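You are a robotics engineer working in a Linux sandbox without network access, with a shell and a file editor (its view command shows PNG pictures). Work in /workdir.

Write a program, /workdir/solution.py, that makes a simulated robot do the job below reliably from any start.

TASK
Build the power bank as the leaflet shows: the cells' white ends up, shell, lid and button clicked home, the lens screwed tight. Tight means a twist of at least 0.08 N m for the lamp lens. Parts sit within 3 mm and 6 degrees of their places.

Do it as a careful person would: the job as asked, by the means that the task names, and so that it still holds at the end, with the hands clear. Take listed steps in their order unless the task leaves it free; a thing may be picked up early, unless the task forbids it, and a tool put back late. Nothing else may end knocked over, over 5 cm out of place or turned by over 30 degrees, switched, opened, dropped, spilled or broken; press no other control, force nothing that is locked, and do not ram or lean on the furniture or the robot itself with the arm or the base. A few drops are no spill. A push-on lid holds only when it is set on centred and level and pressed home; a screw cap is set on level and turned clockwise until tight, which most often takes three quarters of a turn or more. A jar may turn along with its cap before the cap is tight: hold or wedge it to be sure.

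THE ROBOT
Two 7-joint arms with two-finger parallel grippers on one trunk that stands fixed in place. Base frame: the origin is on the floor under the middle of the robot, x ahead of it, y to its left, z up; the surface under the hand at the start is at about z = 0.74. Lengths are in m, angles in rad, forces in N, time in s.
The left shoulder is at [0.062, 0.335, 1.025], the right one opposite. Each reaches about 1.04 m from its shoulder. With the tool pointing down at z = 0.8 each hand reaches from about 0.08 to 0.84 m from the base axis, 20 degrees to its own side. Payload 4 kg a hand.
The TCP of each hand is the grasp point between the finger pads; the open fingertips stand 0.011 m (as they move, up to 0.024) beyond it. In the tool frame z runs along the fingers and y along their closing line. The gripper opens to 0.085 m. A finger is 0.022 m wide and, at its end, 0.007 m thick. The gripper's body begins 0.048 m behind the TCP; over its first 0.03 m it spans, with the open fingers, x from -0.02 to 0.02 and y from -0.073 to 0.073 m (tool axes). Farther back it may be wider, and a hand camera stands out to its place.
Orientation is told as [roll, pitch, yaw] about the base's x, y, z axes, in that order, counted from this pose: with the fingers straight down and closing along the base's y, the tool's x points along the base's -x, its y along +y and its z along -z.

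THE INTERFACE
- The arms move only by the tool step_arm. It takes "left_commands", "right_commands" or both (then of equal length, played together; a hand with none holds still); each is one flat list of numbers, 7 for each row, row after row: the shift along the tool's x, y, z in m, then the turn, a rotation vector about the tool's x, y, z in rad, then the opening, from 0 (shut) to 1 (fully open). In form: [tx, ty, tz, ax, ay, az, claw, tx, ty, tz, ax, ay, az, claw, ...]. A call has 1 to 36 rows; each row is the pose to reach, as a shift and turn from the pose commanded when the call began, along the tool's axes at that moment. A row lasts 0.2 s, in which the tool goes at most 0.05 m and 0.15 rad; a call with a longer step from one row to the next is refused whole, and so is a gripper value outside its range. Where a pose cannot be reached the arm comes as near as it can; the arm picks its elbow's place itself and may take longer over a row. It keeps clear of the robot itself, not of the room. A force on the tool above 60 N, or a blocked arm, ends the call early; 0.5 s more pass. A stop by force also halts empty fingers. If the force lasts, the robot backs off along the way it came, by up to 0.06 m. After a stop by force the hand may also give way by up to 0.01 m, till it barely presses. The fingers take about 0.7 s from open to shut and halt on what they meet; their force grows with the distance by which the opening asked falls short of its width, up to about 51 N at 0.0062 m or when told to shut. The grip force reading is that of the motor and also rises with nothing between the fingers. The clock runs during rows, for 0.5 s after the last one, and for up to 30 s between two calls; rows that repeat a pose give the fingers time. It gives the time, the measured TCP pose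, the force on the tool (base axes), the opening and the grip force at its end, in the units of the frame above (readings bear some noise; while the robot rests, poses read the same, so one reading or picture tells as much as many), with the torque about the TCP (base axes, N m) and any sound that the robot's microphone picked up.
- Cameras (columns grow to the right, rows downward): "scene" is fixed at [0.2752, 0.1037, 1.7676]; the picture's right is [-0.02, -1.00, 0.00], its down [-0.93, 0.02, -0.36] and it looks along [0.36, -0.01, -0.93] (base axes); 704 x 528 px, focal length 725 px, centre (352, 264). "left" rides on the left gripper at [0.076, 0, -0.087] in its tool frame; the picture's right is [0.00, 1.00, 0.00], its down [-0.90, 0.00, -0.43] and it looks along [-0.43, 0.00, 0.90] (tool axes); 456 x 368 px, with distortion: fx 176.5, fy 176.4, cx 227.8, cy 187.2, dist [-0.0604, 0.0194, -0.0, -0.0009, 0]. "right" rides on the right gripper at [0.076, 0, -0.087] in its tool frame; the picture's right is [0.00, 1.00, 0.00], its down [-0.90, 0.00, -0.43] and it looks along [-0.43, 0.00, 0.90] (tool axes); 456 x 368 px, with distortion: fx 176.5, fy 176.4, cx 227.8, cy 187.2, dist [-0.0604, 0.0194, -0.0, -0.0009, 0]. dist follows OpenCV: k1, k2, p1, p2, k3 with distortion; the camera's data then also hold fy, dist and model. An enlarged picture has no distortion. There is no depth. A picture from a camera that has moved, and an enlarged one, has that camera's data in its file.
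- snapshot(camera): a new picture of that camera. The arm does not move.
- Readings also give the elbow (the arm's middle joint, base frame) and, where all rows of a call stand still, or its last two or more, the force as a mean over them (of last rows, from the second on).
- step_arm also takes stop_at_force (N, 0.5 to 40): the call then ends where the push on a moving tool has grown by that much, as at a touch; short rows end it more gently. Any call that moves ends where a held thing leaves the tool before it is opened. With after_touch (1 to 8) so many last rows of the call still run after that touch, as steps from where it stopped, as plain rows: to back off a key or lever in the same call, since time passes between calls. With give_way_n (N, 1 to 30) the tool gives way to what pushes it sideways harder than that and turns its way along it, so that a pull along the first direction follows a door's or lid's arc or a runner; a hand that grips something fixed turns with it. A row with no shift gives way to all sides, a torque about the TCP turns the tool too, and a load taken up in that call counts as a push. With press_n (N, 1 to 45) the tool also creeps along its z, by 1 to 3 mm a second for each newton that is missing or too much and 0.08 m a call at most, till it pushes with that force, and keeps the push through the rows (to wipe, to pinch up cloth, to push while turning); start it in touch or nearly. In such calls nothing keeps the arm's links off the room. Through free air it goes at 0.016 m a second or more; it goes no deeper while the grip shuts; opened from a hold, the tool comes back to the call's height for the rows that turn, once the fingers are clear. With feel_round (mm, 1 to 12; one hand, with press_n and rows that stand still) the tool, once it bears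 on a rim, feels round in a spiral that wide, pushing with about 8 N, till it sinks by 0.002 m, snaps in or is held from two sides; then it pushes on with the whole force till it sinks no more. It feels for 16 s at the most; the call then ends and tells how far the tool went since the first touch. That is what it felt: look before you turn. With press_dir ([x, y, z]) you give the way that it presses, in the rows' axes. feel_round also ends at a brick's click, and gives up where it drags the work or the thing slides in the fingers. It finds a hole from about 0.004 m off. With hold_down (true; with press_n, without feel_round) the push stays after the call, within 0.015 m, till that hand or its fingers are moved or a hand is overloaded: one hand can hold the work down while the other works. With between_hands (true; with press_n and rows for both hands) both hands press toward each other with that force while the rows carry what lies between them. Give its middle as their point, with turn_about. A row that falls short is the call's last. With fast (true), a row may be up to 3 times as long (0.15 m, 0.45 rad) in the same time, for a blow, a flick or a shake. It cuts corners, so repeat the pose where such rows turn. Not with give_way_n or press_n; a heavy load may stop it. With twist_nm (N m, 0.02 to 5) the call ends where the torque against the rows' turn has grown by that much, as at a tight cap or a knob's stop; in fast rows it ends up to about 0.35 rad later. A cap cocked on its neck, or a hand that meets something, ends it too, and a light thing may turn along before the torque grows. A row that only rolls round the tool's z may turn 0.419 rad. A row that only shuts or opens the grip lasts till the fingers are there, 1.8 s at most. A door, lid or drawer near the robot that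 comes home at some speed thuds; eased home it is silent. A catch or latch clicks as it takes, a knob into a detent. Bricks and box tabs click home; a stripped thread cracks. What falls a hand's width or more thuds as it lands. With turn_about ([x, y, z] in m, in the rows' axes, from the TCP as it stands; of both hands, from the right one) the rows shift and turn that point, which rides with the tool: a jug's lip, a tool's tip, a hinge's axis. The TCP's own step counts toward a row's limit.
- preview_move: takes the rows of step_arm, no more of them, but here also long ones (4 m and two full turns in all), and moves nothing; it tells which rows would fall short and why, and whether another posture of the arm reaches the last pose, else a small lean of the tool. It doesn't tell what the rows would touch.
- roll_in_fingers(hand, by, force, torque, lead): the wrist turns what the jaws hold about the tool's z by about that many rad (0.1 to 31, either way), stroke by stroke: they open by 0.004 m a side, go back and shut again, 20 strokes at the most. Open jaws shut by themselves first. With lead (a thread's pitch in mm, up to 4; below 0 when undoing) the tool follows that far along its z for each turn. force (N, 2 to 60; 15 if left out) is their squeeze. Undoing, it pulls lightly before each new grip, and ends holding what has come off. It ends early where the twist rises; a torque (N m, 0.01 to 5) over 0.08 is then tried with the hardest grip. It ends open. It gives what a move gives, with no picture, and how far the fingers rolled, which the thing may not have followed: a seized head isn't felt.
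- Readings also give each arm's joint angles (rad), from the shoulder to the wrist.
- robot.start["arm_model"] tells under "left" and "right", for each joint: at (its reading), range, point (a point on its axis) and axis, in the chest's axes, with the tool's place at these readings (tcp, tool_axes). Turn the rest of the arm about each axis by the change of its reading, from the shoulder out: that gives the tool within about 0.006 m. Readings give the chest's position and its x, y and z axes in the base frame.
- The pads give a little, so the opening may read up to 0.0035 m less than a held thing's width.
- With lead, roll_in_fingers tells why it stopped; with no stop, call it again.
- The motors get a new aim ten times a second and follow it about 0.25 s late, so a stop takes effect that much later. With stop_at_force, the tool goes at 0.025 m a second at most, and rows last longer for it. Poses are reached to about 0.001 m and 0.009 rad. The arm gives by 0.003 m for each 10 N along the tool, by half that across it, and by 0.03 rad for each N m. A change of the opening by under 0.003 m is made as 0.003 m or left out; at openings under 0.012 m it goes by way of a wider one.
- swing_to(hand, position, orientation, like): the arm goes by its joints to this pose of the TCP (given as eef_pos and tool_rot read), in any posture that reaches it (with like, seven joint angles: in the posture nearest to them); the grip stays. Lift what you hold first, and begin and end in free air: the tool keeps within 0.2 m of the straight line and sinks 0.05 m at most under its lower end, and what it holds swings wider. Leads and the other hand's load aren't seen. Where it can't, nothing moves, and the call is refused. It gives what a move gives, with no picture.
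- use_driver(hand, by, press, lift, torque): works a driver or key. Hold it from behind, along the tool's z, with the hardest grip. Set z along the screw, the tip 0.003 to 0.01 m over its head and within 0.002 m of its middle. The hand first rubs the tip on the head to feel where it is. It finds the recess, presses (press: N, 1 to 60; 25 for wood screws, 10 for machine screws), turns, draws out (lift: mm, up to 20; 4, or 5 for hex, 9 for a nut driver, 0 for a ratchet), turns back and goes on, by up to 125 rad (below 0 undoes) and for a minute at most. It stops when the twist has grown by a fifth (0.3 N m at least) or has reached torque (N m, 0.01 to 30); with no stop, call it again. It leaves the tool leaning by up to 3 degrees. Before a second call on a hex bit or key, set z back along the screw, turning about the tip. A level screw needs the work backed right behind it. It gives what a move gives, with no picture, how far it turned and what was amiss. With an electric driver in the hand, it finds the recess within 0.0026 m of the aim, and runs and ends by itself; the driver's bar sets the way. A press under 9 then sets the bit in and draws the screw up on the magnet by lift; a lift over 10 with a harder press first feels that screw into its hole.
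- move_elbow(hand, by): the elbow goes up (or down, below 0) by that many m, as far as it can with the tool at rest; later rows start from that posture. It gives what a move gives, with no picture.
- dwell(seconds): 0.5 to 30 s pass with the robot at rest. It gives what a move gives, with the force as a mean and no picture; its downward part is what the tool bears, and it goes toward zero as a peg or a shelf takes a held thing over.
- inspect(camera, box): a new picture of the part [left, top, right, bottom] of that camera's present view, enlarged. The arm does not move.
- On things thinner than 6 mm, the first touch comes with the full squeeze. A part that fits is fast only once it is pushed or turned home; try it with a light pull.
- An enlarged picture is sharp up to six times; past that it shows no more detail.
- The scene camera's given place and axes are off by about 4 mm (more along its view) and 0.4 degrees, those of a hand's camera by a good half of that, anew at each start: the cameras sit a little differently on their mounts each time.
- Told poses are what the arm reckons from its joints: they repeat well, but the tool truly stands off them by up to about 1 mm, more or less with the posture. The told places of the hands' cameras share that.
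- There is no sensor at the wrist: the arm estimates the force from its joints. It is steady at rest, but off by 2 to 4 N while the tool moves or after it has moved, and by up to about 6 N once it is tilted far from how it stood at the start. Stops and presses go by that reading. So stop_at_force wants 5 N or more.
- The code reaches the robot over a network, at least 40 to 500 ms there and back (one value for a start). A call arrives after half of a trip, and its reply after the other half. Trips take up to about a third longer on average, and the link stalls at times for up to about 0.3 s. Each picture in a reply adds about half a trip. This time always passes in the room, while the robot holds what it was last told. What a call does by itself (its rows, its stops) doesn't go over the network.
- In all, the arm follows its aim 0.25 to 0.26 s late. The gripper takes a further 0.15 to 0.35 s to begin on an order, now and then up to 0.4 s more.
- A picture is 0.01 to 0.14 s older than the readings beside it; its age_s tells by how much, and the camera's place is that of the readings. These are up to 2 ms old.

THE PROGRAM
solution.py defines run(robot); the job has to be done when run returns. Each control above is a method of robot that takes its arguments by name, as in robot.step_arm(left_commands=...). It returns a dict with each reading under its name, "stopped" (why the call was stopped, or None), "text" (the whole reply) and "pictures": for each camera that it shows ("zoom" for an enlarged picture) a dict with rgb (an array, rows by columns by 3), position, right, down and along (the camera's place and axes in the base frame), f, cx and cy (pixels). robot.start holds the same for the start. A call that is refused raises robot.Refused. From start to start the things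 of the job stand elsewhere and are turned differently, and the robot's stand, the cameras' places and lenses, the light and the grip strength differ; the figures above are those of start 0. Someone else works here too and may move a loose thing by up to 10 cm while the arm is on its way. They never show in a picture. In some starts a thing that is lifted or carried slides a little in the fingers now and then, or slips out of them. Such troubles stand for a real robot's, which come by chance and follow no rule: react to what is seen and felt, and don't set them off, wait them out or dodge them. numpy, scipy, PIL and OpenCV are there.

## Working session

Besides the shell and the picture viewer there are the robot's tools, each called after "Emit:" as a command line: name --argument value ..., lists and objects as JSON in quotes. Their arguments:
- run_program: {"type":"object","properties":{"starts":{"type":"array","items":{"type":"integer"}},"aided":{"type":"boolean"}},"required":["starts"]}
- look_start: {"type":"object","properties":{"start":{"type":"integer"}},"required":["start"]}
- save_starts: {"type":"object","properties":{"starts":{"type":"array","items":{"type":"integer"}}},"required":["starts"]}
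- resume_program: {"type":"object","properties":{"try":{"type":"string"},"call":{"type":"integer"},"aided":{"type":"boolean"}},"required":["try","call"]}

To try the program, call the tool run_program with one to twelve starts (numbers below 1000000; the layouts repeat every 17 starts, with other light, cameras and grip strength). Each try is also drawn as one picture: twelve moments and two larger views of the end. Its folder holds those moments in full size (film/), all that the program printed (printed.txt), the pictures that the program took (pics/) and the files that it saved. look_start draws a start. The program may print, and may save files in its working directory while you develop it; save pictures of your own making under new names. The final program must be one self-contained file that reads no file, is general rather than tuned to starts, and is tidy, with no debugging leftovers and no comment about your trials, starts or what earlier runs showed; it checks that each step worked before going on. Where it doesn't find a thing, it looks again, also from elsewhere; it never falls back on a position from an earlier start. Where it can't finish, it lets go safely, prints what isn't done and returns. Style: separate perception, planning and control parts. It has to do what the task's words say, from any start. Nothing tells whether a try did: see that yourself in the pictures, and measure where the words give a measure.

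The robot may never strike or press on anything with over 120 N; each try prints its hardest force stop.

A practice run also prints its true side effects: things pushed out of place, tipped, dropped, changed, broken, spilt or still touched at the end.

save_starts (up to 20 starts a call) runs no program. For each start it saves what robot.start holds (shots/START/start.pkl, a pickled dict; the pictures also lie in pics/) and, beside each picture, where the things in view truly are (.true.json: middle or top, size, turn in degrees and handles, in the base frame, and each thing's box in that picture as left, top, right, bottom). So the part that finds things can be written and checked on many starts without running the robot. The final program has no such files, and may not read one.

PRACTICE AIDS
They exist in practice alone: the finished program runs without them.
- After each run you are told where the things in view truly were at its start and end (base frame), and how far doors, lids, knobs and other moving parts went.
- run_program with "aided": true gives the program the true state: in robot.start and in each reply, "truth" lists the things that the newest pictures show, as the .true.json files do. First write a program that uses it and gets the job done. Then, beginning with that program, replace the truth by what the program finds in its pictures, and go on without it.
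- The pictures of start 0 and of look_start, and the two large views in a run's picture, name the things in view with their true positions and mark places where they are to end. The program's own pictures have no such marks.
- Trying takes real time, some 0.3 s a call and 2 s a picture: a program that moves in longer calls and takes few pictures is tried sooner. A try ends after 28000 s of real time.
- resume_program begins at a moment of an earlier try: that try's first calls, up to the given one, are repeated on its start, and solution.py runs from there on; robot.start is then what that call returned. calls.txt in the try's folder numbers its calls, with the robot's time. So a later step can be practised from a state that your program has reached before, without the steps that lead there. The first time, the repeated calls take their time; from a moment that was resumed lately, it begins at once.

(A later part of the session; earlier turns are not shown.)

Emit:
run_program --starts '[10,13,4]' --aided true

```text
start 10: the program ran to its end; ended at 223 s after 103 calls; force stops 0; side effects: none; picture: runs/017_start10/film.png
truly, at the start (base frame, m): lithium cell middle [0.523, 0.015, 0.778], turned -88.0 degrees; lithium cell middle [0.5, 0.085, 0.778], turned -101.0 degrees; lithium cell middle [0.451, 0.196, 0.772], turned 30.0 degrees; lithium cell middle [0.704, -0.054, 0.778], turned 8.0 degrees; lithium cell middle [0.636, 0.098, 0.778], turned 3.0 degrees; lithium cell middle [0.562, 0.392, 0.749], turned -180.0 degrees; contact cover middle [0.694, 0.126, 0.755], turned 93.0 degrees; charging board middle [0.685, -0.13, 0.759], turned -90.0 degrees; power bank shell middle [0.598, -0.139, 0.774], turned -15.0 degrees;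 power bank lid middle [0.525, -0.057, 0.756], turned 179.0 degrees; power button middle [0.515, -0.267, 0.753], turned -95.0 degrees; lamp lens middle [0.5, -0.145, 0.755], turned -67.0 degrees; cell holder middle [0.595, 0.03, 0.756], turned -90.0 degrees; green work mat middle [0.61, 0.03, 0.747], turned -90.0 degrees; power bank leaflet middle [0.879, 0.048, 0.873], turned -92.0 degrees
truly, at the end (base frame, m): lithium cell middle [0.523, 0.015, 0.778], turned -88.0 degrees; lithium cell middle [0.5, 0.085, 0.778], turned -101.0 degrees; lithium cell middle [0.451, 0.196, 0.772], turned 30.0 degrees; lithium cell middle [0.704, -0.054, 0.778], turned 8.0 degrees; lithium cell middle [0.636, 0.098, 0.778], turned 3.0 degrees; lithium cell middle [0.562, 0.392, 0.749], turned -180.0 degrees; contact cover middle [0.65, 0.205, 0.755], turned 112.0 degrees; charging board middle [0.685, -0.13, 0.759], turned -90.0 degrees; power bank shell middle [0.598, -0.139, 0.774], turned -15.0 degrees; power bank lid middle [0.427, -0.15, 0.75], turned 46.0 degrees; power button middle [0.515, -0.267, 0.753], turned -95.0 degrees; lamp lens middle [0.503, -0.065, 0.755], turned -63.0 degrees; mini computer middle [0.492, 0.647, 0.774], turned -90.0 degrees
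#60 cover [0.7 0.2 0.7] [0.65, 0.205, 0.755] 112.0 180 [0.746, 0.764]
#87 lid [ 0.4 -0.2  0.7] [0.427, -0.15, 0.75] 46.0 180 [0.74, 0.761]
#90 no leg board
#99 lens the fingers did not get hold of the lens
calls 103 sim 222 cpu 18 elbow-wall 0.22

start 13: the program ran to its end; ended at 216 s after 101 calls; force stops 0; side effects: none; picture: runs/017_start13/film.png
truly, at the start (base frame, m): lithium cell middle [0.491, 0.112, 0.778], turned -79.0 degrees; lithium cell middle [0.487, 0.338, 0.778], turned -4.0 degrees; lithium cell middle [0.499, 0.282, 0.778], turned -32.0 degrees; lithium cell middle [0.739, -0.026, 0.778], turned -148.0 degrees; lithium cell middle [0.68, 0.131, 0.778], turned 11.0 degrees; lithium cell middle [0.646, 0.361, 0.778], turned -17.0 degrees; contact cover middle [0.629, 0.228, 0.755], turned 167.0 degrees; charging board middle [0.685, -0.08, 0.759], turned -90.0 degrees; power bank shell middle [0.565, -0.085, 0.783], turned -94.0 degrees; power bank lid middle [0.704, -0.23, 0.756], turned -98.0 degrees; power button middle [0.433, -0.196, 0.747], turned 24.0 degrees; lamp lens middle [0.582, -0.239, 0.755], turned 85.0 degrees; cell holder middle [0.595, 0.08, 0.756], turned -90.0 degrees; green work mat middle [0.61, 0.08, 0.747], turned -90.0 degrees
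truly, at the end (base frame, m): lithium cell middle [0.491, 0.112, 0.778], turned -79.0 degrees; lithium cell middle [0.487, 0.338, 0.778], turned -4.0 degrees; lithium cell middle [0.499, 0.282, 0.778], turned -32.0 degrees; lithium cell middle [0.739, -0.026, 0.778], turned -148.0 degrees; lithium cell middle [0.68, 0.131, 0.778], turned 11.0 degrees; lithium cell middle [0.646, 0.361, 0.778], turned -17.0 degrees; contact cover middle [0.393, -0.001, 0.764], turned -157.0 degrees; charging board middle [0.685, -0.08, 0.759], turned -90.0 degrees; power bank shell middle [0.565, -0.085, 0.783], turned -94.0 degrees; power bank lid middle [0.698, 0.232, 0.756], turned -180.0 degrees; power button middle [0.433, -0.196, 0.747], turned 24.0 degrees; lamp lens middle [0.582, -0.239, 0.755], turned 85.0 degrees; mini computer middle [0.492, 0.697, 0.774], turned -90.0 degrees; white plug middle [0.377, 0.669, 0.751], turned -90.0 degrees; white lead middle [0.284, 0.715, 0.749]
#66 cover [ 0.4 -0.   0.7] [0.393, -0.001, 0.764] -157.0 90 [0.74, 0.789]
#92 lid [0.7 0.2 0.7] [0.698, 0.232, 0.756] -180.0 0 [0.746, 0.767]
#97 no leg board
#99 no leg lens
calls 101 sim 216 cpu 18 elbow-wall 0.10

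start 4: the program ran to its end; ended at 76 s after 46 calls; force stops 0; side effects: pb mat is still touched; pb spacer is still touched; picture: runs/017_start4/film.png
truly, at the start (base frame, m): lithium cell middle [0.546, -0.153, 0.778], turned 162.0 degrees; lithium cell middle [0.576, 0.231, 0.778], turned 134.0 degrees; lithium cell middle [0.576, 0.016, 0.778], turned -45.0 degrees; lithium cell middle [0.719, -0.105, 0.778], turned 100.0 degrees; lithium cell middle [0.684, 0.09, 0.778], turned 14.0 degrees; lithium cell middle [0.666, 0.266, 0.778], turned 144.0 degrees; contact cover middle [0.753, 0.06, 0.755], turned 167.0 degrees; charging board middle [0.735, -0.18, 0.759], turned -90.0 degrees; power bank shell middle [0.624, -0.134, 0.774], turned -82.0 degrees; power bank lid middle [0.731, -0.346, 0.756], turned -118.0 degrees; power button middle [0.542, -0.366, 0.747], turned -167.0 degrees; lamp lens middle [0.582, -0.317, 0.755], turned 116.0 degrees; cell holder middle [0.645, -0.02, 0.756], turned -90.0 degrees; green work mat middle [0.66, -0.02, 0.747], turned -90.0 degrees
truly, at the end (base frame, m): lithium cell middle [0.546, -0.153, 0.778], turned 162.0 degrees; lithium cell middle [0.576, 0.231, 0.778], turned 134.0 degrees; lithium cell middle [0.576, 0.016, 0.778], turned -45.0 degrees; lithium cell middle [0.719, -0.105, 0.778], turned 100.0 degrees; lithium cell middle [0.684, 0.09, 0.778], turned 14.0 degrees; lithium cell middle [0.666, 0.266, 0.778], turned 144.0 degrees; contact cover middle [0.751, 0.061, 0.755], turned 166.0 degrees; charging board middle [0.735, -0.18, 0.759], turned -90.0 degrees; power bank shell middle [0.624, -0.134, 0.774], turned -82.0 degrees; power bank lid middle [0.731, -0.346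, 0.756], turned -118.0 degrees; power button middle [0.542, -0.366, 0.747], turned -167.0 degrees; lamp lens middle [0.582, -0.317, 0.755], turned 116.0 degrees; green work mat middle [0.66, -0.02, 0.747], turned -90.0 degrees; cell holder middle [0.645, -0.02, 0.756], turned -90.0 degrees; power bank leaflet middle [0.925, -0.006, 0.873], turned -90.0 degrees; white plug middle [0.427, 0.569, 0.751], turned -90.0 degrees
Traceback (most recent call last):
  File "solution.py", line 1814, in run
    try: _run(_Spy(robot))
         ~~~~^^^^^^^^^^^^^
  File "solution.py", line 1833, in _run
    R.travel(leg.tool@make_pose(-Planner.HOVER*Z)); B.take(leg); B.set_down(leg,leg.goal,unseen=True)
                                                    ~~~~~~^^^^^
  File "solution.py", line 1799, in g
    t0=_time.process_time(); r=f(self,*a,**k); m=after(self,r,_time.process_time()-t0,*a,**k)
                               ~^^^^^^^^^^^^^
  File "solution.py", line 1608, in take
    self.bench.loose.remove(leg.part)
    ~~~~~~~~~~~~~~~~~~~~~~~^^^^^^^^^^
ValueError: list.remove(x): x not in list

calls 46 sim 76 cpu 14 elbow-wall 0.28
```

```bash
cd /workdir && ls && wc -l src/*.py
```

```text
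build.py
dev
lib.py
pics
runs
shots
solution.py
src
start0
tmp
trace.txt
  110 src/a_geometry.py
  295 src/b_models.py
  311 src/c_vision.py
  176 src/c_worldfind.py
   55 src/d_kinematics.py
  249 src/e_planner.py
  144 src/f_arm.py
  382 src/g_builder.py
 1722 total
```

```bash
cd /workdir && cat src/a_geometry.py src/b_models.py
```

```text
"""Builds the power bank: cells, contact cover, board, shell, lid, lens and button.

Perception finds the parts by colour and fits their known shapes to the edges in the hand cameras'
pictures. Planning picks arm, grip and set-down places that are in reach and clear of everything else.
Control carries that out with guarded moves and checks every step by sight, touch and sound.
Poses are 4 x 4 matrices, lengths are in metres.
"""
import itertools
from dataclasses import dataclass, replace

import cv2
import numpy as np
from scipy.spatial.transform import Rotation

MM = 0.001
DEG = np.pi / 180
X, Y, Z = np.eye(3)
TOOL_DOWN = np.diag([-1.0, 1.0, -1.0])


class Trouble(Exception):
    """Something did not work out, and may be tried again."""


class Failure(Exception):
    """The job cannot be finished."""


# ======================================================================================== geometry

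def unit(v):
    return np.asarray(v, float) / np.linalg.norm(v)


def turn(vector):
    """Rotation matrix of a rotation vector."""
    return cv2.Rodrigues(np.asarray(vector, float))[0]


def turn_vector(rotation):
    return Rotation.from_matrix(rotation).as_rotvec()


def turn_onto(a, b):
    """The least rotation that takes direction a to direction b."""
    axis = np.cross(a, b)
    if np.linalg.norm(axis) < 1e-9:
        return np.eye(3) if np.dot(a, b) > 0 else turn(np.pi * unit(np.cross(a, [0.6, 0.8, 0.1])))
    return turn(unit(axis) * angle_between(a, b))


def angle_between(a, b):
    return float(np.arctan2(np.linalg.norm(np.cross(a, b)), np.dot(a, b)))


def wrap(angle):
    return (angle + np.pi) % (2 * np.pi) - np.pi


def make_pose(position=(0, 0, 0), rotation=None):
    pose = np.eye(4)
    pose[:3, 3] = position
    if rotation is not None:
        pose[:3, :3] = rotation
    return pose


def inverse(pose):
    return make_pose(-pose[:3, :3].T @ pose[:3, 3], pose[:3, :3].T)


def apply(pose, points):
    return np.asarray(points, float) @ pose[:3, :3].T + pose[:3, 3]


def shifted(pose, shift):
    """The pose moved along the axes of the frame that it is given in."""
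    return make_pose(pose[:3, 3] + shift, pose[:3, :3])


def distance(a, b):
    return np.linalg.norm(a[:3, 3] - b[:3, 3])


def difference(a, b):
    """The shift and the turn (six numbers), along the axes of pose a, that take it to pose b."""
    relative = inverse(a) @ b
    return np.r_[relative[:3, 3], turn_vector(relative[:3, :3])]


def tool_down(position, yaw=0.0):
    return make_pose(position, turn(yaw * Z) @ TOOL_DOWN)


def box_corners(low, high):
    return np.array(list(itertools.product(*zip(low, high))), float)


def tilt_and_roll(start, goal):
    """The turn from one pose to another, split into a tilt of the z axis and a roll about it."""
    tilt = turn_onto(start[:3, 2], goal[:3, 2])
    rest = (tilt @ start[:3, :3]).T @ goal[:3, :3]
    return turn_vector(tilt), np.arctan2(rest[1, 0], rest[0, 0])


def between(start, goal, shares, roll):
    """Poses at these shares of the straight way from start to goal, rolling about z by that much in all."""
    tilt = tilt_and_roll(start, goal)[0]
    return [make_pose(start[:3, 3] + s * (goal[:3, 3] - start[:3, 3]), turn(s * tilt) @ start[:3, :3] @ turn(s * roll * Z))
            for s in shares]
# ======================================================================================== shapes of things
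# Sizes are given in mm. A part's own frame has its origin at the middle of its foot, and x along its length.

# Colour channels, as weights on R, G and B, in which a surface stands out from what is round it.
CHANNELS = {
    "bright": (0.3, 0.4, 0.3), "dark": (-0.3, -0.4, -0.3), "purple": (0.3, -1.0, 0.7), "warm": (0.7, -0.5, -0.2),
    "blue": (-0.4, -0.3, 0.7), "yellow": (0.35, 0.35, -0.7), "any": None,
}


@dataclass
class Patch:
    """A convex shape whose outline shows as an edge while the cosine between normal and line of sight is in range."""
    points: np.ndarray
    channel: str
    normal: np.ndarray = None
    facing: tuple = (0.25, 1.0)
    exact: bool = True


@dataclass
class Mark:
    """Print that tells a part's look-alike ends apart: points on it, points off it, and the surface's normals."""
    on: np.ndarray
    off: np.ndarray
    normals: np.ndarray
    channel: str
    contrast: float


@dataclass(eq=False)
class Kind:
    """How a kind of part looks, the room it takes, and which of its sides may be on top."""
    name: str
    boxes: np.ndarray
    patches: list
    symmetry: int = 2
    tops: tuple = (Z,)
    twins: tuple = ()
    mark: Mark = None
    detail: float = 1.5 * MM
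    stand: float = 0.0

    def __post_init__(self):
        self.low, self.high = self.boxes[:, 0].min(0), self.boxes[:, 1].max(0)
        self.middle = (self.low + self.high) / 2
        self.radius = np.linalg.norm(self.high - self.middle)
        self.round = self.symmetry > 4
        self.spins = np.array([self.turned(2 * np.pi * k / self.symmetry * Z) for k in range(self.symmetry)])
        self.skin = np.concatenate([surface_points(low, high, self.round) for low, high in self.boxes])

    def turned(self, vector):
        """The part's pose after a turn about its middle, in its own frame."""
        return make_pose(self.middle - turn(vector) @ self.middle, turn(vector))

    def resting(self, top, yaw, floor_point):
        """The pose with that side on top and its middle above a point on the floor."""
        rotation = turn(yaw * Z) @ turn_onto(top, Z)
        height = ((self.middle - self.skin) @ top).max()
        return make_pose(floor_point + height * Z - rotation @ self.middle, rotation)


@dataclass(eq=False)
class Part:
    kind: Kind
    pose: np.ndarray
    told_apart: bool = False

    @property
    def middle(self):
        return apply(self.pose, self.kind.middle)

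    @property
    def skin(self):
        return apply(self.pose, self.kind.skin)

    @property
    def body(self):
        return self.pose, self.kind.boxes


def rectangle(length, width, z, x=0.0, y=0.0):
    return np.array([[x + i * length / 2, y + j * width / 2, z] for i in (-1, 1) for j in (-1, 1)]) * MM


def circle(diameter, z, x=0.0, y=0.0, count=36):
    angles = np.arange(count) * 2 * np.pi / count
    return np.c_[x + diameter / 2 * np.cos(angles), y + diameter / 2 * np.sin(angles), np.full(count, z)] * MM


def block(length, width, bottom, top):
    return np.r_[rectangle(length, width, bottom), rectangle(length, width, top)]


def cylinder(diameter, bottom, top):
    return np.r_[circle(diameter, bottom), circle(diameter, top)]


def box(length, width, bottom, top, x=0.0, y=0.0):
    return np.array([[[x - length / 2, y - width / 2, bottom], [x + length / 2, y + width / 2, top]]]) * MM


def grid(*axes):
    return np.array(list(itertools.product(*axes)), float)


def surface_points(low, high, is_round=False, spacing=5 * MM):
    axes = [np.linspace(a, b, int((b - a) / spacing) + 2) for a, b in zip(low, high)]
    if is_round:
        return np.concatenate([circle((high - low)[0] / MM, z / MM, count=24) for z in axes[2]] + [[high * Z]])
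    points = grid(*axes)
    return points[(np.isclose(points, low) | np.isclose(points, high)).any(1)]


POCKETS = [(0, 11.5), (0, -11.5), (24, 11.5), (-24, 11.5), (24, -11.5), (-24, -11.5)]
LETTERING = grid(np.linspace(-24, 24, 97), (-28, 28), np.linspace(42, 47, 8)) * MM

MAT = Kind("mat", box(658, 298, -6, 0), [])
FINISHED = Kind("room for the power bank", box(94, 66, 0, 102), [])
STAND = Kind("board's stand", box(70, 42, -8, 0), [])
HOLDER = Kind(
    "holder", np.r_[box(100, 72, 0, 12), box(78, 50, 12, 20)],
    [Patch(block(84, 56, 6, 12), "dark", exact=False), Patch(rectangle(75.8, 47.8, 20), "bright", Z),
     *(Patch(circle(21.66, 20, *pocket), "dark", Z) for pocket in POCKETS),
     *(Patch(circle(10.1, 5, *pocket), "bright", Z, (0.92, 1)) for pocket in POCKETS)])
CELL = Kind(
    "cell", box(18.4, 18.4, 0, 65),
    [Patch(cylinder(18.3, 1.0, 63.9), "purple"), Patch(circle(14.9, 64.8), "bright", Z, (0.4, 1))],
    symmetry=24, tops=(Z, X), twins=(np.pi * X,),
    mark=Mark(circle(18.4, 58), circle(18.4, 45), circle(2 / MM, 0), "bright", 0.3))
COVER = Kind(
    "cover", np.r_[box(77, 49, 0, 11), box(4, 4, 11, 18, -29), box(4, 4, 11, 18, 29)],
    [Patch(block(77, 49, 0, 10.9), "bright"), Patch(rectangle(77, 49, 10.9), "bright", Z),
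     *(Patch(rectangle(64, 8, 11, 0, y), "any", Z) for y in (-11.5, 11.5))])
BOARD = Kind(
    "board", np.r_[box(70, 42, 0, 1.6), box(16, 16, 1.6, 10.6)],
    [Patch(rectangle(69.6, 41.2, 1.6), "any", Z), Patch(rectangle(15.6, 15.6, 10.8), "bright", Z),
     Patch(rectangle(12.85, 5.85, 11.1), "dark", Z), *(Patch(circle(5.15, 1.6, x), "any", Z) for x in (-29, 29))],
    symmetry=1, twins=(np.pi * Z,), stand=8 * MM,
    mark=Mark(rectangle(6, 0.4, 10.6, 0, 1.2), rectangle(6, 0.4, 10.6, 0, -1.4), Z, "blue", 0.2))
SHELL = Kind(
    "shell", np.r_[box(84, 2.5, 0, 74, 0, -26.75), box(84, 2.5, 0, 74, 0, 26.75), box(2.5, 56, 0, 74, -40.75), box(2.5, 56, 0, 74, 40.75)],
    [Patch(block(84, 56, 0, 74), "warm"), Patch(rectangle(84, 56, 74), "bright", Z, (0.6, 1)),
     Patch(rectangle(79, 51, 73), "dark", Z, (0.6, 1)),
     *(Patch(grid((-42, 42), [28 * side], (0, 74)) * MM, "warm", side * Y, (0.6, 1)) for side in (-1, 1))],
    tops=(Z, Y, X), twins=(np.pi * Y,),
    mark=Mark(LETTERING, LETTERING * [1, 1, -1] + 74 * MM * Z, np.sign(LETTERING * Y), "dark", 0.04))
LID = Kind(
    "lid", np.r_[box(78, 50, 0, 4.5), box(84, 56, 4.5, 14.7), box(18, 18, 14.7, 20.8, -23)],
    [Patch(block(84, 56, 4.3, 14.7), "dark"), Patch(rectangle(84, 56, 14.7), "any", Z),
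     Patch(circle(16, 20.8, -23), "bright", Z), Patch(circle(7.9, 20.8, -23), "yellow", Z),
     Patch(rectangle(15.1, 8.2, 14.7, 3), "bright", Z), Patch(rectangle(11, 2.2, 14.7, 3, 0.9), "blue", Z),
     Patch(rectangle(17, 17, 14.7, 27), "dark", Z)],
    symmetry=1)
LENS = Kind(
    "lens", np.r_[box(27.6, 27.6, 0, 14.3), box(16, 16, 14.3, 19)],
    [Patch(circle(27.1, 13.9), "any", Z), Patch(circle(22.95, 14.15), "any", Z)],
    symmetry=24, detail=0.5 * MM)
BUTTON = Kind(
    "button", box(14, 14, 0, 15),
    [Patch(np.r_[block(14, 14, 1, 14), block(12, 12, 0, 15)], "warm"),
     Patch(circle(6.1, 15), "bright", Z, (0.5, 1)), Patch(circle(3.9, 15), "dark", Z, (0.5, 1))],
    symmetry=4, tops=(Z, X), twins=(np.pi * X, *(side * np.pi / 2 * axis for axis in (X, Y) for side in (-1, 1))),
    mark=Mark(circle(5, 15), circle(9, 15), Z, "bright", 0.3))

KINDS_BY_COLOUR = {"purple": [CELL], "warm": [SHELL, BUTTON], "dark": [HOLDER, LID], "pale": [COVER, LENS, BOARD, CELL]}

# The bench, in the mat's frame: x along the mat to the right, y away from the robot.
WORK_AREA = np.array([[-545, -440], [585, 340]]) * MM
SIDE_WALL = 610 * MM
LEAFLET_FOOT, LEAFLET_LEAN, LEAFLET = 168 * MM, 30 * DEG, box(600, 200, -10, 305, 0, 100)
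TABLE = 0.74
MAT_TOP = TABLE + 6 * MM
MAT_COLOUR = np.array([84.0, 116.5, 99.5])

FULL_OPENING = 0.085
CAMERA_MOUNT = make_pose([0.076, 0, -0.087], turn(-25.5 * DEG * Y) @ turn(90 * DEG * Z))


def fingertip(opening):
    """How far the fingertips stand beyond the TCP: they swing forward as the gripper shuts."""
    return np.sqrt(0.0571 ** 2 - (opening / 2 - 0.005) ** 2) - 0.032


def finger_boxes(opening):
    """Pads, their backings and their links, in the tool's frame."""
    gap, tip = opening / 2 / MM, fingertip(opening) / MM
    shapes = [(16, 6.8, tip - 3, tip), (22, 6.8, tip - 38, tip - 2.6), (15, 13.5, tip - 38, tip - 6), (36, 31, -60, tip - 37)]
    return np.concatenate([box(width, thickness, back, front, 0, side * (gap + thickness / 2))
                           for width, thickness, back, front in shapes for side in (-1, 1)])


PALM_BOXES = np.r_[box(40, 146, -105, -46), box(76, 76, -150, -62), box(26, 32, -126, -87, -42),
                   box(34, 32, -121, -87, 77), box(122, 102, -168, -143, 15), box(96, 96, -300, -168)]


def pad_faces(opening):
    """The pads' grey side faces, which the hand's own camera sees."""
    gap, tip = opening / 2 / MM, fingertip(opening) / MM
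    return [Patch(grid([11], side * (gap + np.array([1.64, 6.73])), (tip - 37.4, tip - 3.4)) * MM, "bright", X) for side in (-1, 1)]


# ======================================================================================== the job

@dataclass
class Grip:
    """The tool's pose in a part's frame. A part is only built in with a final grip."""
    tool: np.ndarray
    width: float
    final: bool
    cost: float

    @property
    def opening(self):
        return min(self.width + 12 * MM, FULL_OPENING)


def grips(width, stances, finals=0, across=Y, top=Z, origin=(0, 0, 0), cost=0.0):
    """Grips across a width. A stance is the tool's lean from the top in degrees, and the fingertips' place aside and up."""
    found = []
    for index, (lean, aside, up) in enumerate(stances):
        for side in np.cross(across, top) * np.array([[1], [-1]])[:2 if lean % 180 or aside else 1]:
            along = -np.cos(lean * DEG) * top - np.sin(lean * DEG) * side
            tcp = (origin + aside * side + up * top) * MM - fingertip(width * MM) * along
            found += [Grip(make_pose(tcp, np.c_[np.cross(closing, along), closing, along]), width * MM, index < finals, cost)
                      for closing in (across, -across)]
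    return found


def all_round(width, across, middle, depths, least):
    """Grips from every side on a flat part, the fingertips at depths past its middle and a corner that far past its plane."""
    stances = [(lean, -depth * np.sin(lean * DEG), middle - depth * np.cos(lean * DEG)) for lean in range(0, 181, 15)
               for depth in depths if depth * abs(np.cos(lean * DEG)) + 8 * np.sin(lean * DEG) >= least]
    return grips(width, stances, across=across)


GRIPS = {
    CELL: grips(18.3, [(0, 0, 53), (0, 6.5, 53), (15, 0, 51), (30, 0, 49), (37, 0, 46), (45, -1, 45), (53, -1, 44),
                       (70, -4, 38), (90, -6, 33), (135, -1, 20)], finals=2),
    COVER: grips(49, [(0, 0, 2), (15, -4, 4), (30, -6, 6)], finals=1) + grips(49, [(0, 0, 7.5)], cost=1.0)
    + grips(77, [(0, 0, 2), (15, -4, 4), (30, -6, 6)], across=X, cost=0.8),
    BOARD: grips(16, [(0, 0, 3.2), (15, -3, 5.2), (30, -5, 7)], finals=1)
    + grips(16, [(0, 0, 3.2), (15, -3, 5.2), (30, -5, 7)], across=X, cost=0.2),
    SHELL: grips(56, [(0, 0, 49), (15, 0, 51), (30, 4, 54), (45, 24, 56), (90, 17, 37), (135, 24, 18), (180, 0, 25)], finals=1)
    + grips(74, [(0, 0, 8), (15, 0, 10), (30, 4, 12)], across=Z, top=Y, origin=(0, 0, 37), cost=0.2)
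    + grips(2.5, [(45, -13, 64), (135, -13, 10)], across=X, origin=(40.75, 0, 0)),
    LID: grips(56, [(0, 0, 6.5), (15, -2, 6.5), (30, -5, 7)], finals=1) + grips(56, [(0, 0, 10), (0, 20, 7), (15, 20, 7)], cost=0.6),
    LENS: grips(27.6, [(0, 0, 3.5), (15, -2, 5), (30, -4, 7)], finals=1) + grips(27.6, [(0, 0, 8)], cost=0.4),
    BUTTON: grips(14, [(0, 0, 9), (0, 0, 3), (20, -2, 5.5), (45, 0.7, 8.2), (90, -4, 7.5), (90, 2, 7.5), (135, 0.7, 6.8),
                       (180, 0, 12)], finals=1),
}
# For flat parts that have tumbled: they lean on something, or lie upside down.
RIGHTING_GRIPS = {
    COVER: all_round(49, Y, 5.5, (-6, 0, 3), 1) + all_round(77, X, 5.5, (-6, 0, 3), 1),
    BOARD: GRIPS[BOARD] + all_round(42, Y, 0.8, (0, 5), 4) + all_round(70, X, 0.8, (0, 5), 4),
    LID: all_round(56, Y, 9.6, (-6, 0, 3), 1),
    LENS: all_round(27.6, Y, 7.2, (0, 4), 3.5),
}


@dataclass
class Seat:
    """A part's place on another, and how it gets there.

    The part comes to rest that far above its place until it is fastened: by a "push" while it is still held,
    by a "press" of the fingertips, press_gap apart, or by a "screw" thread.
    Between cells the fingers close across a given direction, and stand aside to clear the neighbours.
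    """
    kind: Kind
    base: Kind
    place: tuple
    rest: float = 0.0
    fastening: str = None
    press_gap: float = 0.0
    across: np.ndarray = None
    aside: tuple = (0, 0)

    def on(self, base_pose):
        return base_pose @ make_pose(np.array(self.place) * MM)


STEPS = [
    Seat(CELL, HOLDER, (0, 11.5, 5)),
    Seat(CELL, HOLDER, (0, -11.5, 5), across=X),
    Seat(CELL, HOLDER, (24, 11.5, 5), across=Y),
    Seat(CELL, HOLDER, (-24, 11.5, 5), across=Y),
    Seat(CELL, HOLDER, (24, -11.5, 5), across=unit(X + Y), aside=(4.6, -4.6)),
    Seat(CELL, HOLDER, (-24, -11.5, 5), across=unit(X - Y), aside=(-4.6, -4.6)),
    Seat(COVER, HOLDER, (0, 0, 63)),
    Seat(BOARD, COVER, (0, 0, 11)),
    Seat(SHELL, COVER, (0, 0, -51), rest=1 * MM, fastening="push"),
    Seat(LID, SHELL, (0, 0, 69.2), rest=1 * MM, fastening="press", press_gap=28 * MM),
    Seat(LENS, LID, (-23, 0, 14.8), rest=2 * MM, fastening="screw"),
    Seat(BUTTON, LID, (27, 0, 8.8), rest=1 * MM, fastening="press"),
]
```

```bash
cd /workdir && cat src/c_vision.py
```

```text
# ======================================================================================== perception: fitting shapes

class View:
    """An enlarged (so undistorted) picture, with the poses of its camera and of the gripper in front of it."""

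    def __init__(self, picture, camera, tool, opening, gains):
        self.rgb = np.minimum(np.float32(picture["rgb"]) * np.float32(gains), 255)
        self.focal = picture["f"]
        self.centre = np.array([picture["cx"], picture["cy"]]) - 0.5
        self.size = np.array(self.rgb.shape[1::-1])
        self.camera, self.tool, self.eye = camera, tool, camera[:3, 3]
        self.fingers = tool, np.r_[finger_boxes(opening), PALM_BOXES[:1]] + np.array([[-MM], [MM]])
        self._channels = {}

    def project(self, points):
        local = (points - self.eye) @ self.camera[:3, :3]
        return self.focal * local[..., :2] / np.maximum(local[..., 2:], 1e-3) + self.centre

    def rays(self, pixels):
        """Directions through pixels, of unit length along the camera's axis."""
        flat = (np.asarray(pixels, float) - self.centre) / self.focal
        return np.concatenate([flat, np.ones_like(flat[..., :1])], -1) @ self.camera[:3, :3].T

    def on_plane(self, pixels, height):
        rays = self.rays(pixels)
        return self.eye + rays * (height - self.eye[2]) / np.minimum(rays[..., 2:], -1e-3)

    def scale(self, point):
        """Pixels per metre at a point."""
        return self.focal / max((point - self.eye) @ self.camera[:3, 2], 1e-3)

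    def shows(self, points, bodies):
        """Which points are in the picture and not behind any of the bodies, each a pose with boxes."""
        pixels = self.project(points)
        shown = ((pixels >= 3) & (pixels <= self.size - 4)).all(-1)
        for pose, boxes in bodies:
            eye, rays = (self.eye - pose[:3, 3]) @ pose[:3, :3], (points - self.eye) @ pose[:3, :3] + 1e-12
            crossings = (boxes[:, :, None] - eye) / rays
            enter, leave = crossings.min(1).max(-1), crossings.max(1).min(-1)
            shown &= ~((enter < leave) & (enter < 0.995) & (leave > 0)).any(0)
        return shown

    def channel(self, name):
        if name not in self._channels:
            plain = self.rgb if CHANNELS[name] is None else self.rgb @ np.float32(CHANNELS[name])
            self._channels[name] = cv2.GaussianBlur(plain, (0, 0), 0.9)
        return self._channels[name]

    def sample(self, name, pixels):
        where = np.float32(pixels).reshape(len(pixels), -1, 2)
        values = cv2.remap(self.channel(name), where, None, cv2.INTER_LINEAR, borderMode=cv2.BORDER_REPLICATE)
        return values.reshape(*pixels.shape[:-1], -1)


@dataclass
class Outline:
    """Points on the outlines of some patches, with their outward directions and the lengths they stand for."""
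    patches: list
    patch: np.ndarray
    points: np.ndarray
    outward: np.ndarray
    length: np.ndarray

    def only(self, mask):
        return Outline(self.patches, self.patch[mask], self.points[mask], self.outward[mask], self.length[mask])

    def by_channel(self):
        names = np.array([patch.channel for patch in self.patches])[self.patch]
        return [(name, names == name) for name in np.unique(names)]

    def weights(self):
        """Each point's share of a score, in which small patches count for more than their length."""
        totals = np.bincount(self.patch, self.length)
        return self.length / np.sqrt(np.maximum(totals, 30))[self.patch]


def outline(view, patches, pose, spacing=5.0):
    pieces = [(np.zeros(0, int), np.zeros((0, 3)), np.zeros((0, 2)), np.zeros(0))]
    for index, patch in enumerate(patches):
        corners = apply(pose, patch.points)
        if patch.normal is not None:
            if not patch.facing[0] <= pose[:3, :3] @ patch.normal @ unit(view.eye - corners.mean(0)) <= patch.facing[1]:
                continue
        pixels = view.project(corners)
        first = cv2.convexHull(np.float32(pixels), returnPoints=False).ravel()
        second = np.r_[first[1:], first[:1]]
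        along = pixels[second] - pixels[first]
        lengths = np.maximum(np.linalg.norm(along, axis=1), 1e-9)
        counts = np.clip((lengths / spacing).astype(int), 1, 100)
        side = np.repeat(np.arange(len(first)), counts)
        share = ((np.arange(len(side)) - (np.cumsum(counts) - counts)[side] + 0.5) / counts[side])[:, None]
        pieces.append((np.full(len(side), index), corners[first[side]] * (1 - share) + corners[second[side]] * share,
                       (along[:, ::-1] * [1, -1] / lengths[:, None])[side], (lengths / counts)[side]))
    return Outline(patches, *(np.concatenate(column) for column in zip(*pieces)))


def visible_outline(view, group, bodies):
    """The outlines of a group of parts, less what they hide of each other and what the bodies hide."""
    patches, pieces = [], []
    for part in group:
        piece = outline(view, part.kind.patches, part.pose)
        piece = piece.only(view.shows(piece.points, bodies + [other.body for other in group if other is not part]))
        pieces.append((piece.patch + len(patches), piece.points, piece.outward, piece.length))
        patches = patches + part.kind.patches
    return Outline(patches, *(np.concatenate(column) for column in zip(*pieces)))


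def find_edges(view, model, reach):
    """Searches across an outline for the step down of each patch's channel: its distance outward, and its steepness."""
    steps = np.arange(-reach - 2, reach + 3)
    across, along = model.outward[:, None, None], model.outward[:, None, None, ::-1] * [1, -1]
    where = view.project(model.points)[:, None, None] + steps[:, None, None] * across + np.array([[-2.0], [0], [2]]) * along
    slope = np.zeros((len(where), len(steps) - 2))
    for name, mask in model.by_channel():
        profile = view.sample(name, where[mask]).mean(2)
        drop = (profile[:, :-2] - profile[:, 2:]) / 2
        slope[mask] = np.sqrt((drop ** 2).mean(-1)) if name == "any" else drop[..., 0]
    inner = slope[:, 1:-1]
    peaks = np.where((inner >= slope[:, :-2]) & (inner >= slope[:, 2:]), np.maximum(inner, 0), 0)
    best = np.argmax(np.sqrt(peaks) * np.exp(-0.5 * (steps[2:-2] / reach) ** 2), axis=1)
    rows = np.arange(len(where))
    before, peak, after = slope[rows, best], slope[rows, best + 1], slope[rows, best + 2]
    fraction = np.clip(0.5 * (after - before) / np.maximum(2 * peak - before - after, 1e-6), -0.5, 0.5)
    return steps[2:-2][best] + fraction, np.clip((peaks[rows, best] - 0.6) / 1.5, 0, 1)


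@dataclass
class Fit:
    """Parts moved to suit a picture, the share of their outline that lies on edges, and how much outline was judged."""
    parts: list
    support: float = 0.0
    extent: float = 0.0

    @property
    def pose(self):
        return self.parts[0].pose

    @property
    def evidence(self):
        return (self.support - 0.4) * self.extent


def slack(shift, angle):
    """Expected errors along three axes and about them, from mm and degrees."""
    return np.r_[np.broadcast_to(shift, 3) * MM, np.broadcast_to(angle, 3) * DEG]


def refine(view, group, spread, bodies, axes=np.eye(3), reaches=(9, 7, 5, 4, 3, 3)):
    """Moves a rigid group of parts onto the picture's edges. The spread is the slack along the axes."""
    pivot, moved = group[0].middle, np.zeros(6)
    bodies = [body for body in bodies if body is view.fingers or np.linalg.norm((body[0][:3, 3] - pivot)[:2]) < 0.2]
    for count, reach in enumerate((*reaches, 3)):
        model = visible_outline(view, group, bodies)
        if count >= len(reaches) - 3:
            model = model.only(np.array([patch.exact for patch in model.patches])[model.patch])
        if model.length.sum() < 40:
            return Fit(group)
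        offsets, strength = find_edges(view, model, reach)
        if count == len(reaches):
            break
        local = (model.points - view.eye) @ view.camera[:3, :3]
        slopes = np.c_[model.outward, -(model.outward * local[:, :2]).sum(1) / local[:, 2]] * view.focal / local[:, 2:]
        slopes = slopes @ view.camera[:3, :3].T
        jacobian = np.c_[slopes @ axes, np.cross(model.points - pivot, slopes) @ axes] * spread
        step = np.zeros(6)
        for width in (reach / 2, reach / 4, reach / 6):
            weights = strength * model.length / 5 / (1 + ((offsets - jacobian @ step) / width) ** 2) ** 2
            step = np.linalg.solve(jacobian.T * weights @ jacobian + np.eye(6), jacobian.T * weights @ offsets - moved)
        moved += step
        shift, rotation = axes @ (step * spread)[:3], turn(axes @ (step * spread)[3:])
        motion = make_pose(pivot + shift - rotation @ pivot, rotation)
        group, pivot = [replace(part, pose=motion @ part.pose) for part in group], pivot + shift
    weights = model.weights()
    return Fit(group, weights @ (strength * np.exp(-(offsets / 1.6) ** 4)) / weights.sum(), weights.sum())


def polish(view, group, spread, bodies, axes=np.eye(3)):
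    """Refines a group and, where it then fits poorly, tries again from round about: it may have caught on wrong edges."""
    fit = refine(view, group, spread, bodies, axes)
    if fit.support > 0.8:
        return fit
    starts = [[replace(part, pose=shifted(part.pose, view.camera[:3, :3] @ aside)) for part in fit.parts]
              for aside in circle(3, 0, count=6)]
    others = [refine(view, start, spread, bodies, axes, reaches=(3, 3, 3)) for start in starts]
    best = max(others, key=lambda other: other.support)
    return best if best.support > fit.support + 0.08 else fit


class EdgeMaps:
    """A shrunk picture's edge strength for each channel and each of 16 directions, padded for searching."""

    def __init__(self, view, shrink, margin):
        self.view, self.shrink, self.margin, self._maps = view, shrink, margin, {}

    def windows(self, name):
        if name not in self._maps:
            small = cv2.resize(self.view.channel(name), None, fx=1 / self.shrink, fy=1 / self.shrink, interpolation=cv2.INTER_AREA)
            down, right = np.gradient(cv2.GaussianBlur(small, (0, 0), 0.8).reshape(*small.shape[:2], -1), axis=(0, 1))
            angles = np.arange(16)[:, None, None, None] * np.pi / 8
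            drops = -(np.cos(angles) * right + np.sin(angles) * down)
            drops = np.sqrt((drops ** 2).mean(-1)) if name == "any" else drops[..., 0]
            strength = (drops - 0.7 * np.abs(np.roll(drops, 4, 0))) / (np.hypot(drops, np.roll(drops, 4, 0)) + 3)
            padded = np.pad(np.float32(strength.clip(-0.3, 1)), [(0, 0), *[(2 * self.margin, 2 * self.margin)] * 2])
            self._maps[name] = np.lib.stride_tricks.sliding_window_view(padded, [2 * self.margin + 1] * 2, axis=(1, 2))
        return self._maps[name]

    def best_shift(self, model):
        """The score of an outline at its best place within the margin, and the shift to there in pixels."""
        scores, weights = np.zeros([2 * self.margin + 1] * 2), np.float32(model.weights())
        direction = np.round(np.arctan2(model.outward[:, 1], model.outward[:, 0]) * 8 / np.pi).astype(int) % 16
        pixels = np.round((self.view.project(model.points) + 0.5) / self.shrink - 0.5).astype(int) + self.margin
        for name, mask in model.by_channel():
            windows = self.windows(name)
            mask = mask & ((pixels >= 0) & (pixels < windows.shape[2:0:-1])).all(1)
            scores += np.tensordot(weights[mask], windows[direction[mask], pixels[mask, 1], pixels[mask, 0]], 1)
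        row, column = np.unravel_index(scores.argmax(), scores.shape)
        return scores.max() / max(weights.sum(), 1e-6), (np.array([column, row]) - self.margin) * self.shrink


def search(view, guesses, radius, normal=Z, tries=3):
    """Slides guessed parts by up to a radius in a plane; returns the few that then lie best on the picture's edges."""
    middle, kind = guesses[0].middle, guesses[0].kind
    shrink = max(1.0, min(kind.radius / 22, kind.detail) * view.scale(middle), radius * view.scale(middle) / 40)
    maps = EdgeMaps(view, shrink, int(radius * view.scale(middle) / shrink) + 1)
    ranked = []
    for guess in guesses:
        score, shift = maps.best_shift(outline(view, kind.patches, guess.pose, 3 * shrink))
        ray = view.rays(view.project(guess.middle) + shift)
        place = view.eye + ray * ((guess.middle - view.eye) @ normal) / (ray @ normal)
        ranked.append((score, replace(guess, pose=shifted(guess.pose, place - guess.middle))))
    best = []
    for _, guess in sorted(ranked, key=lambda entry: -entry[0]):
        if len(best) < tries and not any(alike(guess, other, 4 * MM, 20 * DEG) for other in best):
            best.append(guess)
    return best


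def misfit(part, pose):
    """How far a part is from a pose, in metres and radians, allowing for its symmetry."""
    relative = inverse(pose) @ part.pose
    angle = angle_between(relative[:3, 2], Z)
    if not part.kind.round:
        roll = tilt_and_roll(np.eye(4), relative)[1]
        angle = np.hypot(angle, wrap(roll * part.kind.symmetry) / part.kind.symmetry)
    return np.linalg.norm(apply(relative, part.kind.middle) - part.kind.middle), angle


def alike(part, other, distance, angle):
    return all(np.less(misfit(part, other.pose), (distance, angle)))


def look_alikes(part):
    return [part.pose, *(part.pose @ part.kind.turned(twin) for twin in part.kind.twins)]


def aligned(part, pose):
    """Of the poses in which a part looks as it does, the one that is turned least from a given pose."""
    poses = [twin @ spin for twin in look_alikes(part) for spin in part.kind.spins]
    best = max(poses, key=lambda other: np.trace(other[:3, :3].T @ pose[:3, :3]))
    return best @ make_pose(rotation=turn(tilt_and_roll(best, pose)[1] * Z)) if part.kind.round else best


def mark_contrast(view, kind, pose, bodies):
    """How clearly a part's mark shows where this pose has it, in units of what is needed; NaN where it is out of sight."""
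    mark = kind.mark
    on, off = apply(pose, mark.on), apply(pose, mark.off)
    sight = (view.eye - on) / np.linalg.norm(view.eye - on, axis=1, keepdims=True)
    seen = (((mark.normals @ pose[:3, :3].T) * sight).sum(1) > 0.22) & view.shows(on, bodies) & view.shows(off, bodies)
    if seen.mean() < 0.12:
        return np.nan
    on, off = view.project(on[seen]), view.project(off[seen])
    step = view.sample(mark.channel, on).mean() - view.sample(mark.channel, off).mean()
    return float(step / (view.sample("bright", off).mean() + 10) / mark.contrast)


def tell_apart(views, part, bench):
    """Turns a part to the look-alike pose in which its mark shows; failing that, to one in which the mark is hidden."""
    if part.kind.mark is None:
        part.told_apart = True
        return
    poses = look_alikes(part)
    contrasts = np.array([[mark_contrast(view, part.kind, pose, bench.bodies(view, part)) for view in views] for pose in poses])
    clearest = np.nan_to_num(contrasts).max(1)
    if clearest.max() > 1:
        part.pose, part.told_apart = poses[clearest.argmax()], True
    elif not part.told_apart:
        part.pose = poses[np.isnan(contrasts).all(1).argmax()]


def fit_held(view, guess):
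    """Fits the part between the fingers, in which it may have slid or swung."""
    axes, spread = view.tool[:3, :3], slack((2, 0.7, 2), (1.5, 5, 1.5))
    fits = [refine(view, [guess], spread, [view.fingers], axes)]
    if fits[0].support < 0.85:
        sight = unit(guess.middle - view.eye)
        held = inverse(view.tool) @ guess.pose
        guesses = [replace(guess, pose=shifted(view.tool @ make_pose(0.015 * Z, turn(swing * Y)) @ make_pose(-0.015 * Z) @ held, depth * sight))
                   for swing in np.arange(-24, 25, 4) * DEG for depth in np.arange(-6, 16, 3) * MM]
        fits += [polish(view, [start], spread, [view.fingers], axes) for start in search(view, guesses, 10 * MM, sight, tries=4)]
    return max(fits, key=lambda fit: fit.support + 0.06 * (fit is fits[0]))


def calibrate(view, opening):
    """The camera's true pose on the tool, from where it sees its own fingers; None if it does not."""
    pads = Kind("pads", finger_boxes(opening)[2:4], pad_faces(opening), detail=0.6 * MM)
    along, fits = view.camera[:3, 2], []
    for depth in np.linspace(-12, 12, 9) * MM:
        guess = search(view, [Part(pads, shifted(view.tool, depth * along))], 8 * MM, along)
        fits.append(refine(view, guess, slack(3, 0.5), []))
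    best = max(fits, key=lambda fit: fit.support)
    return inverse(best.pose) @ view.camera if best.support > 0.65 else None
```

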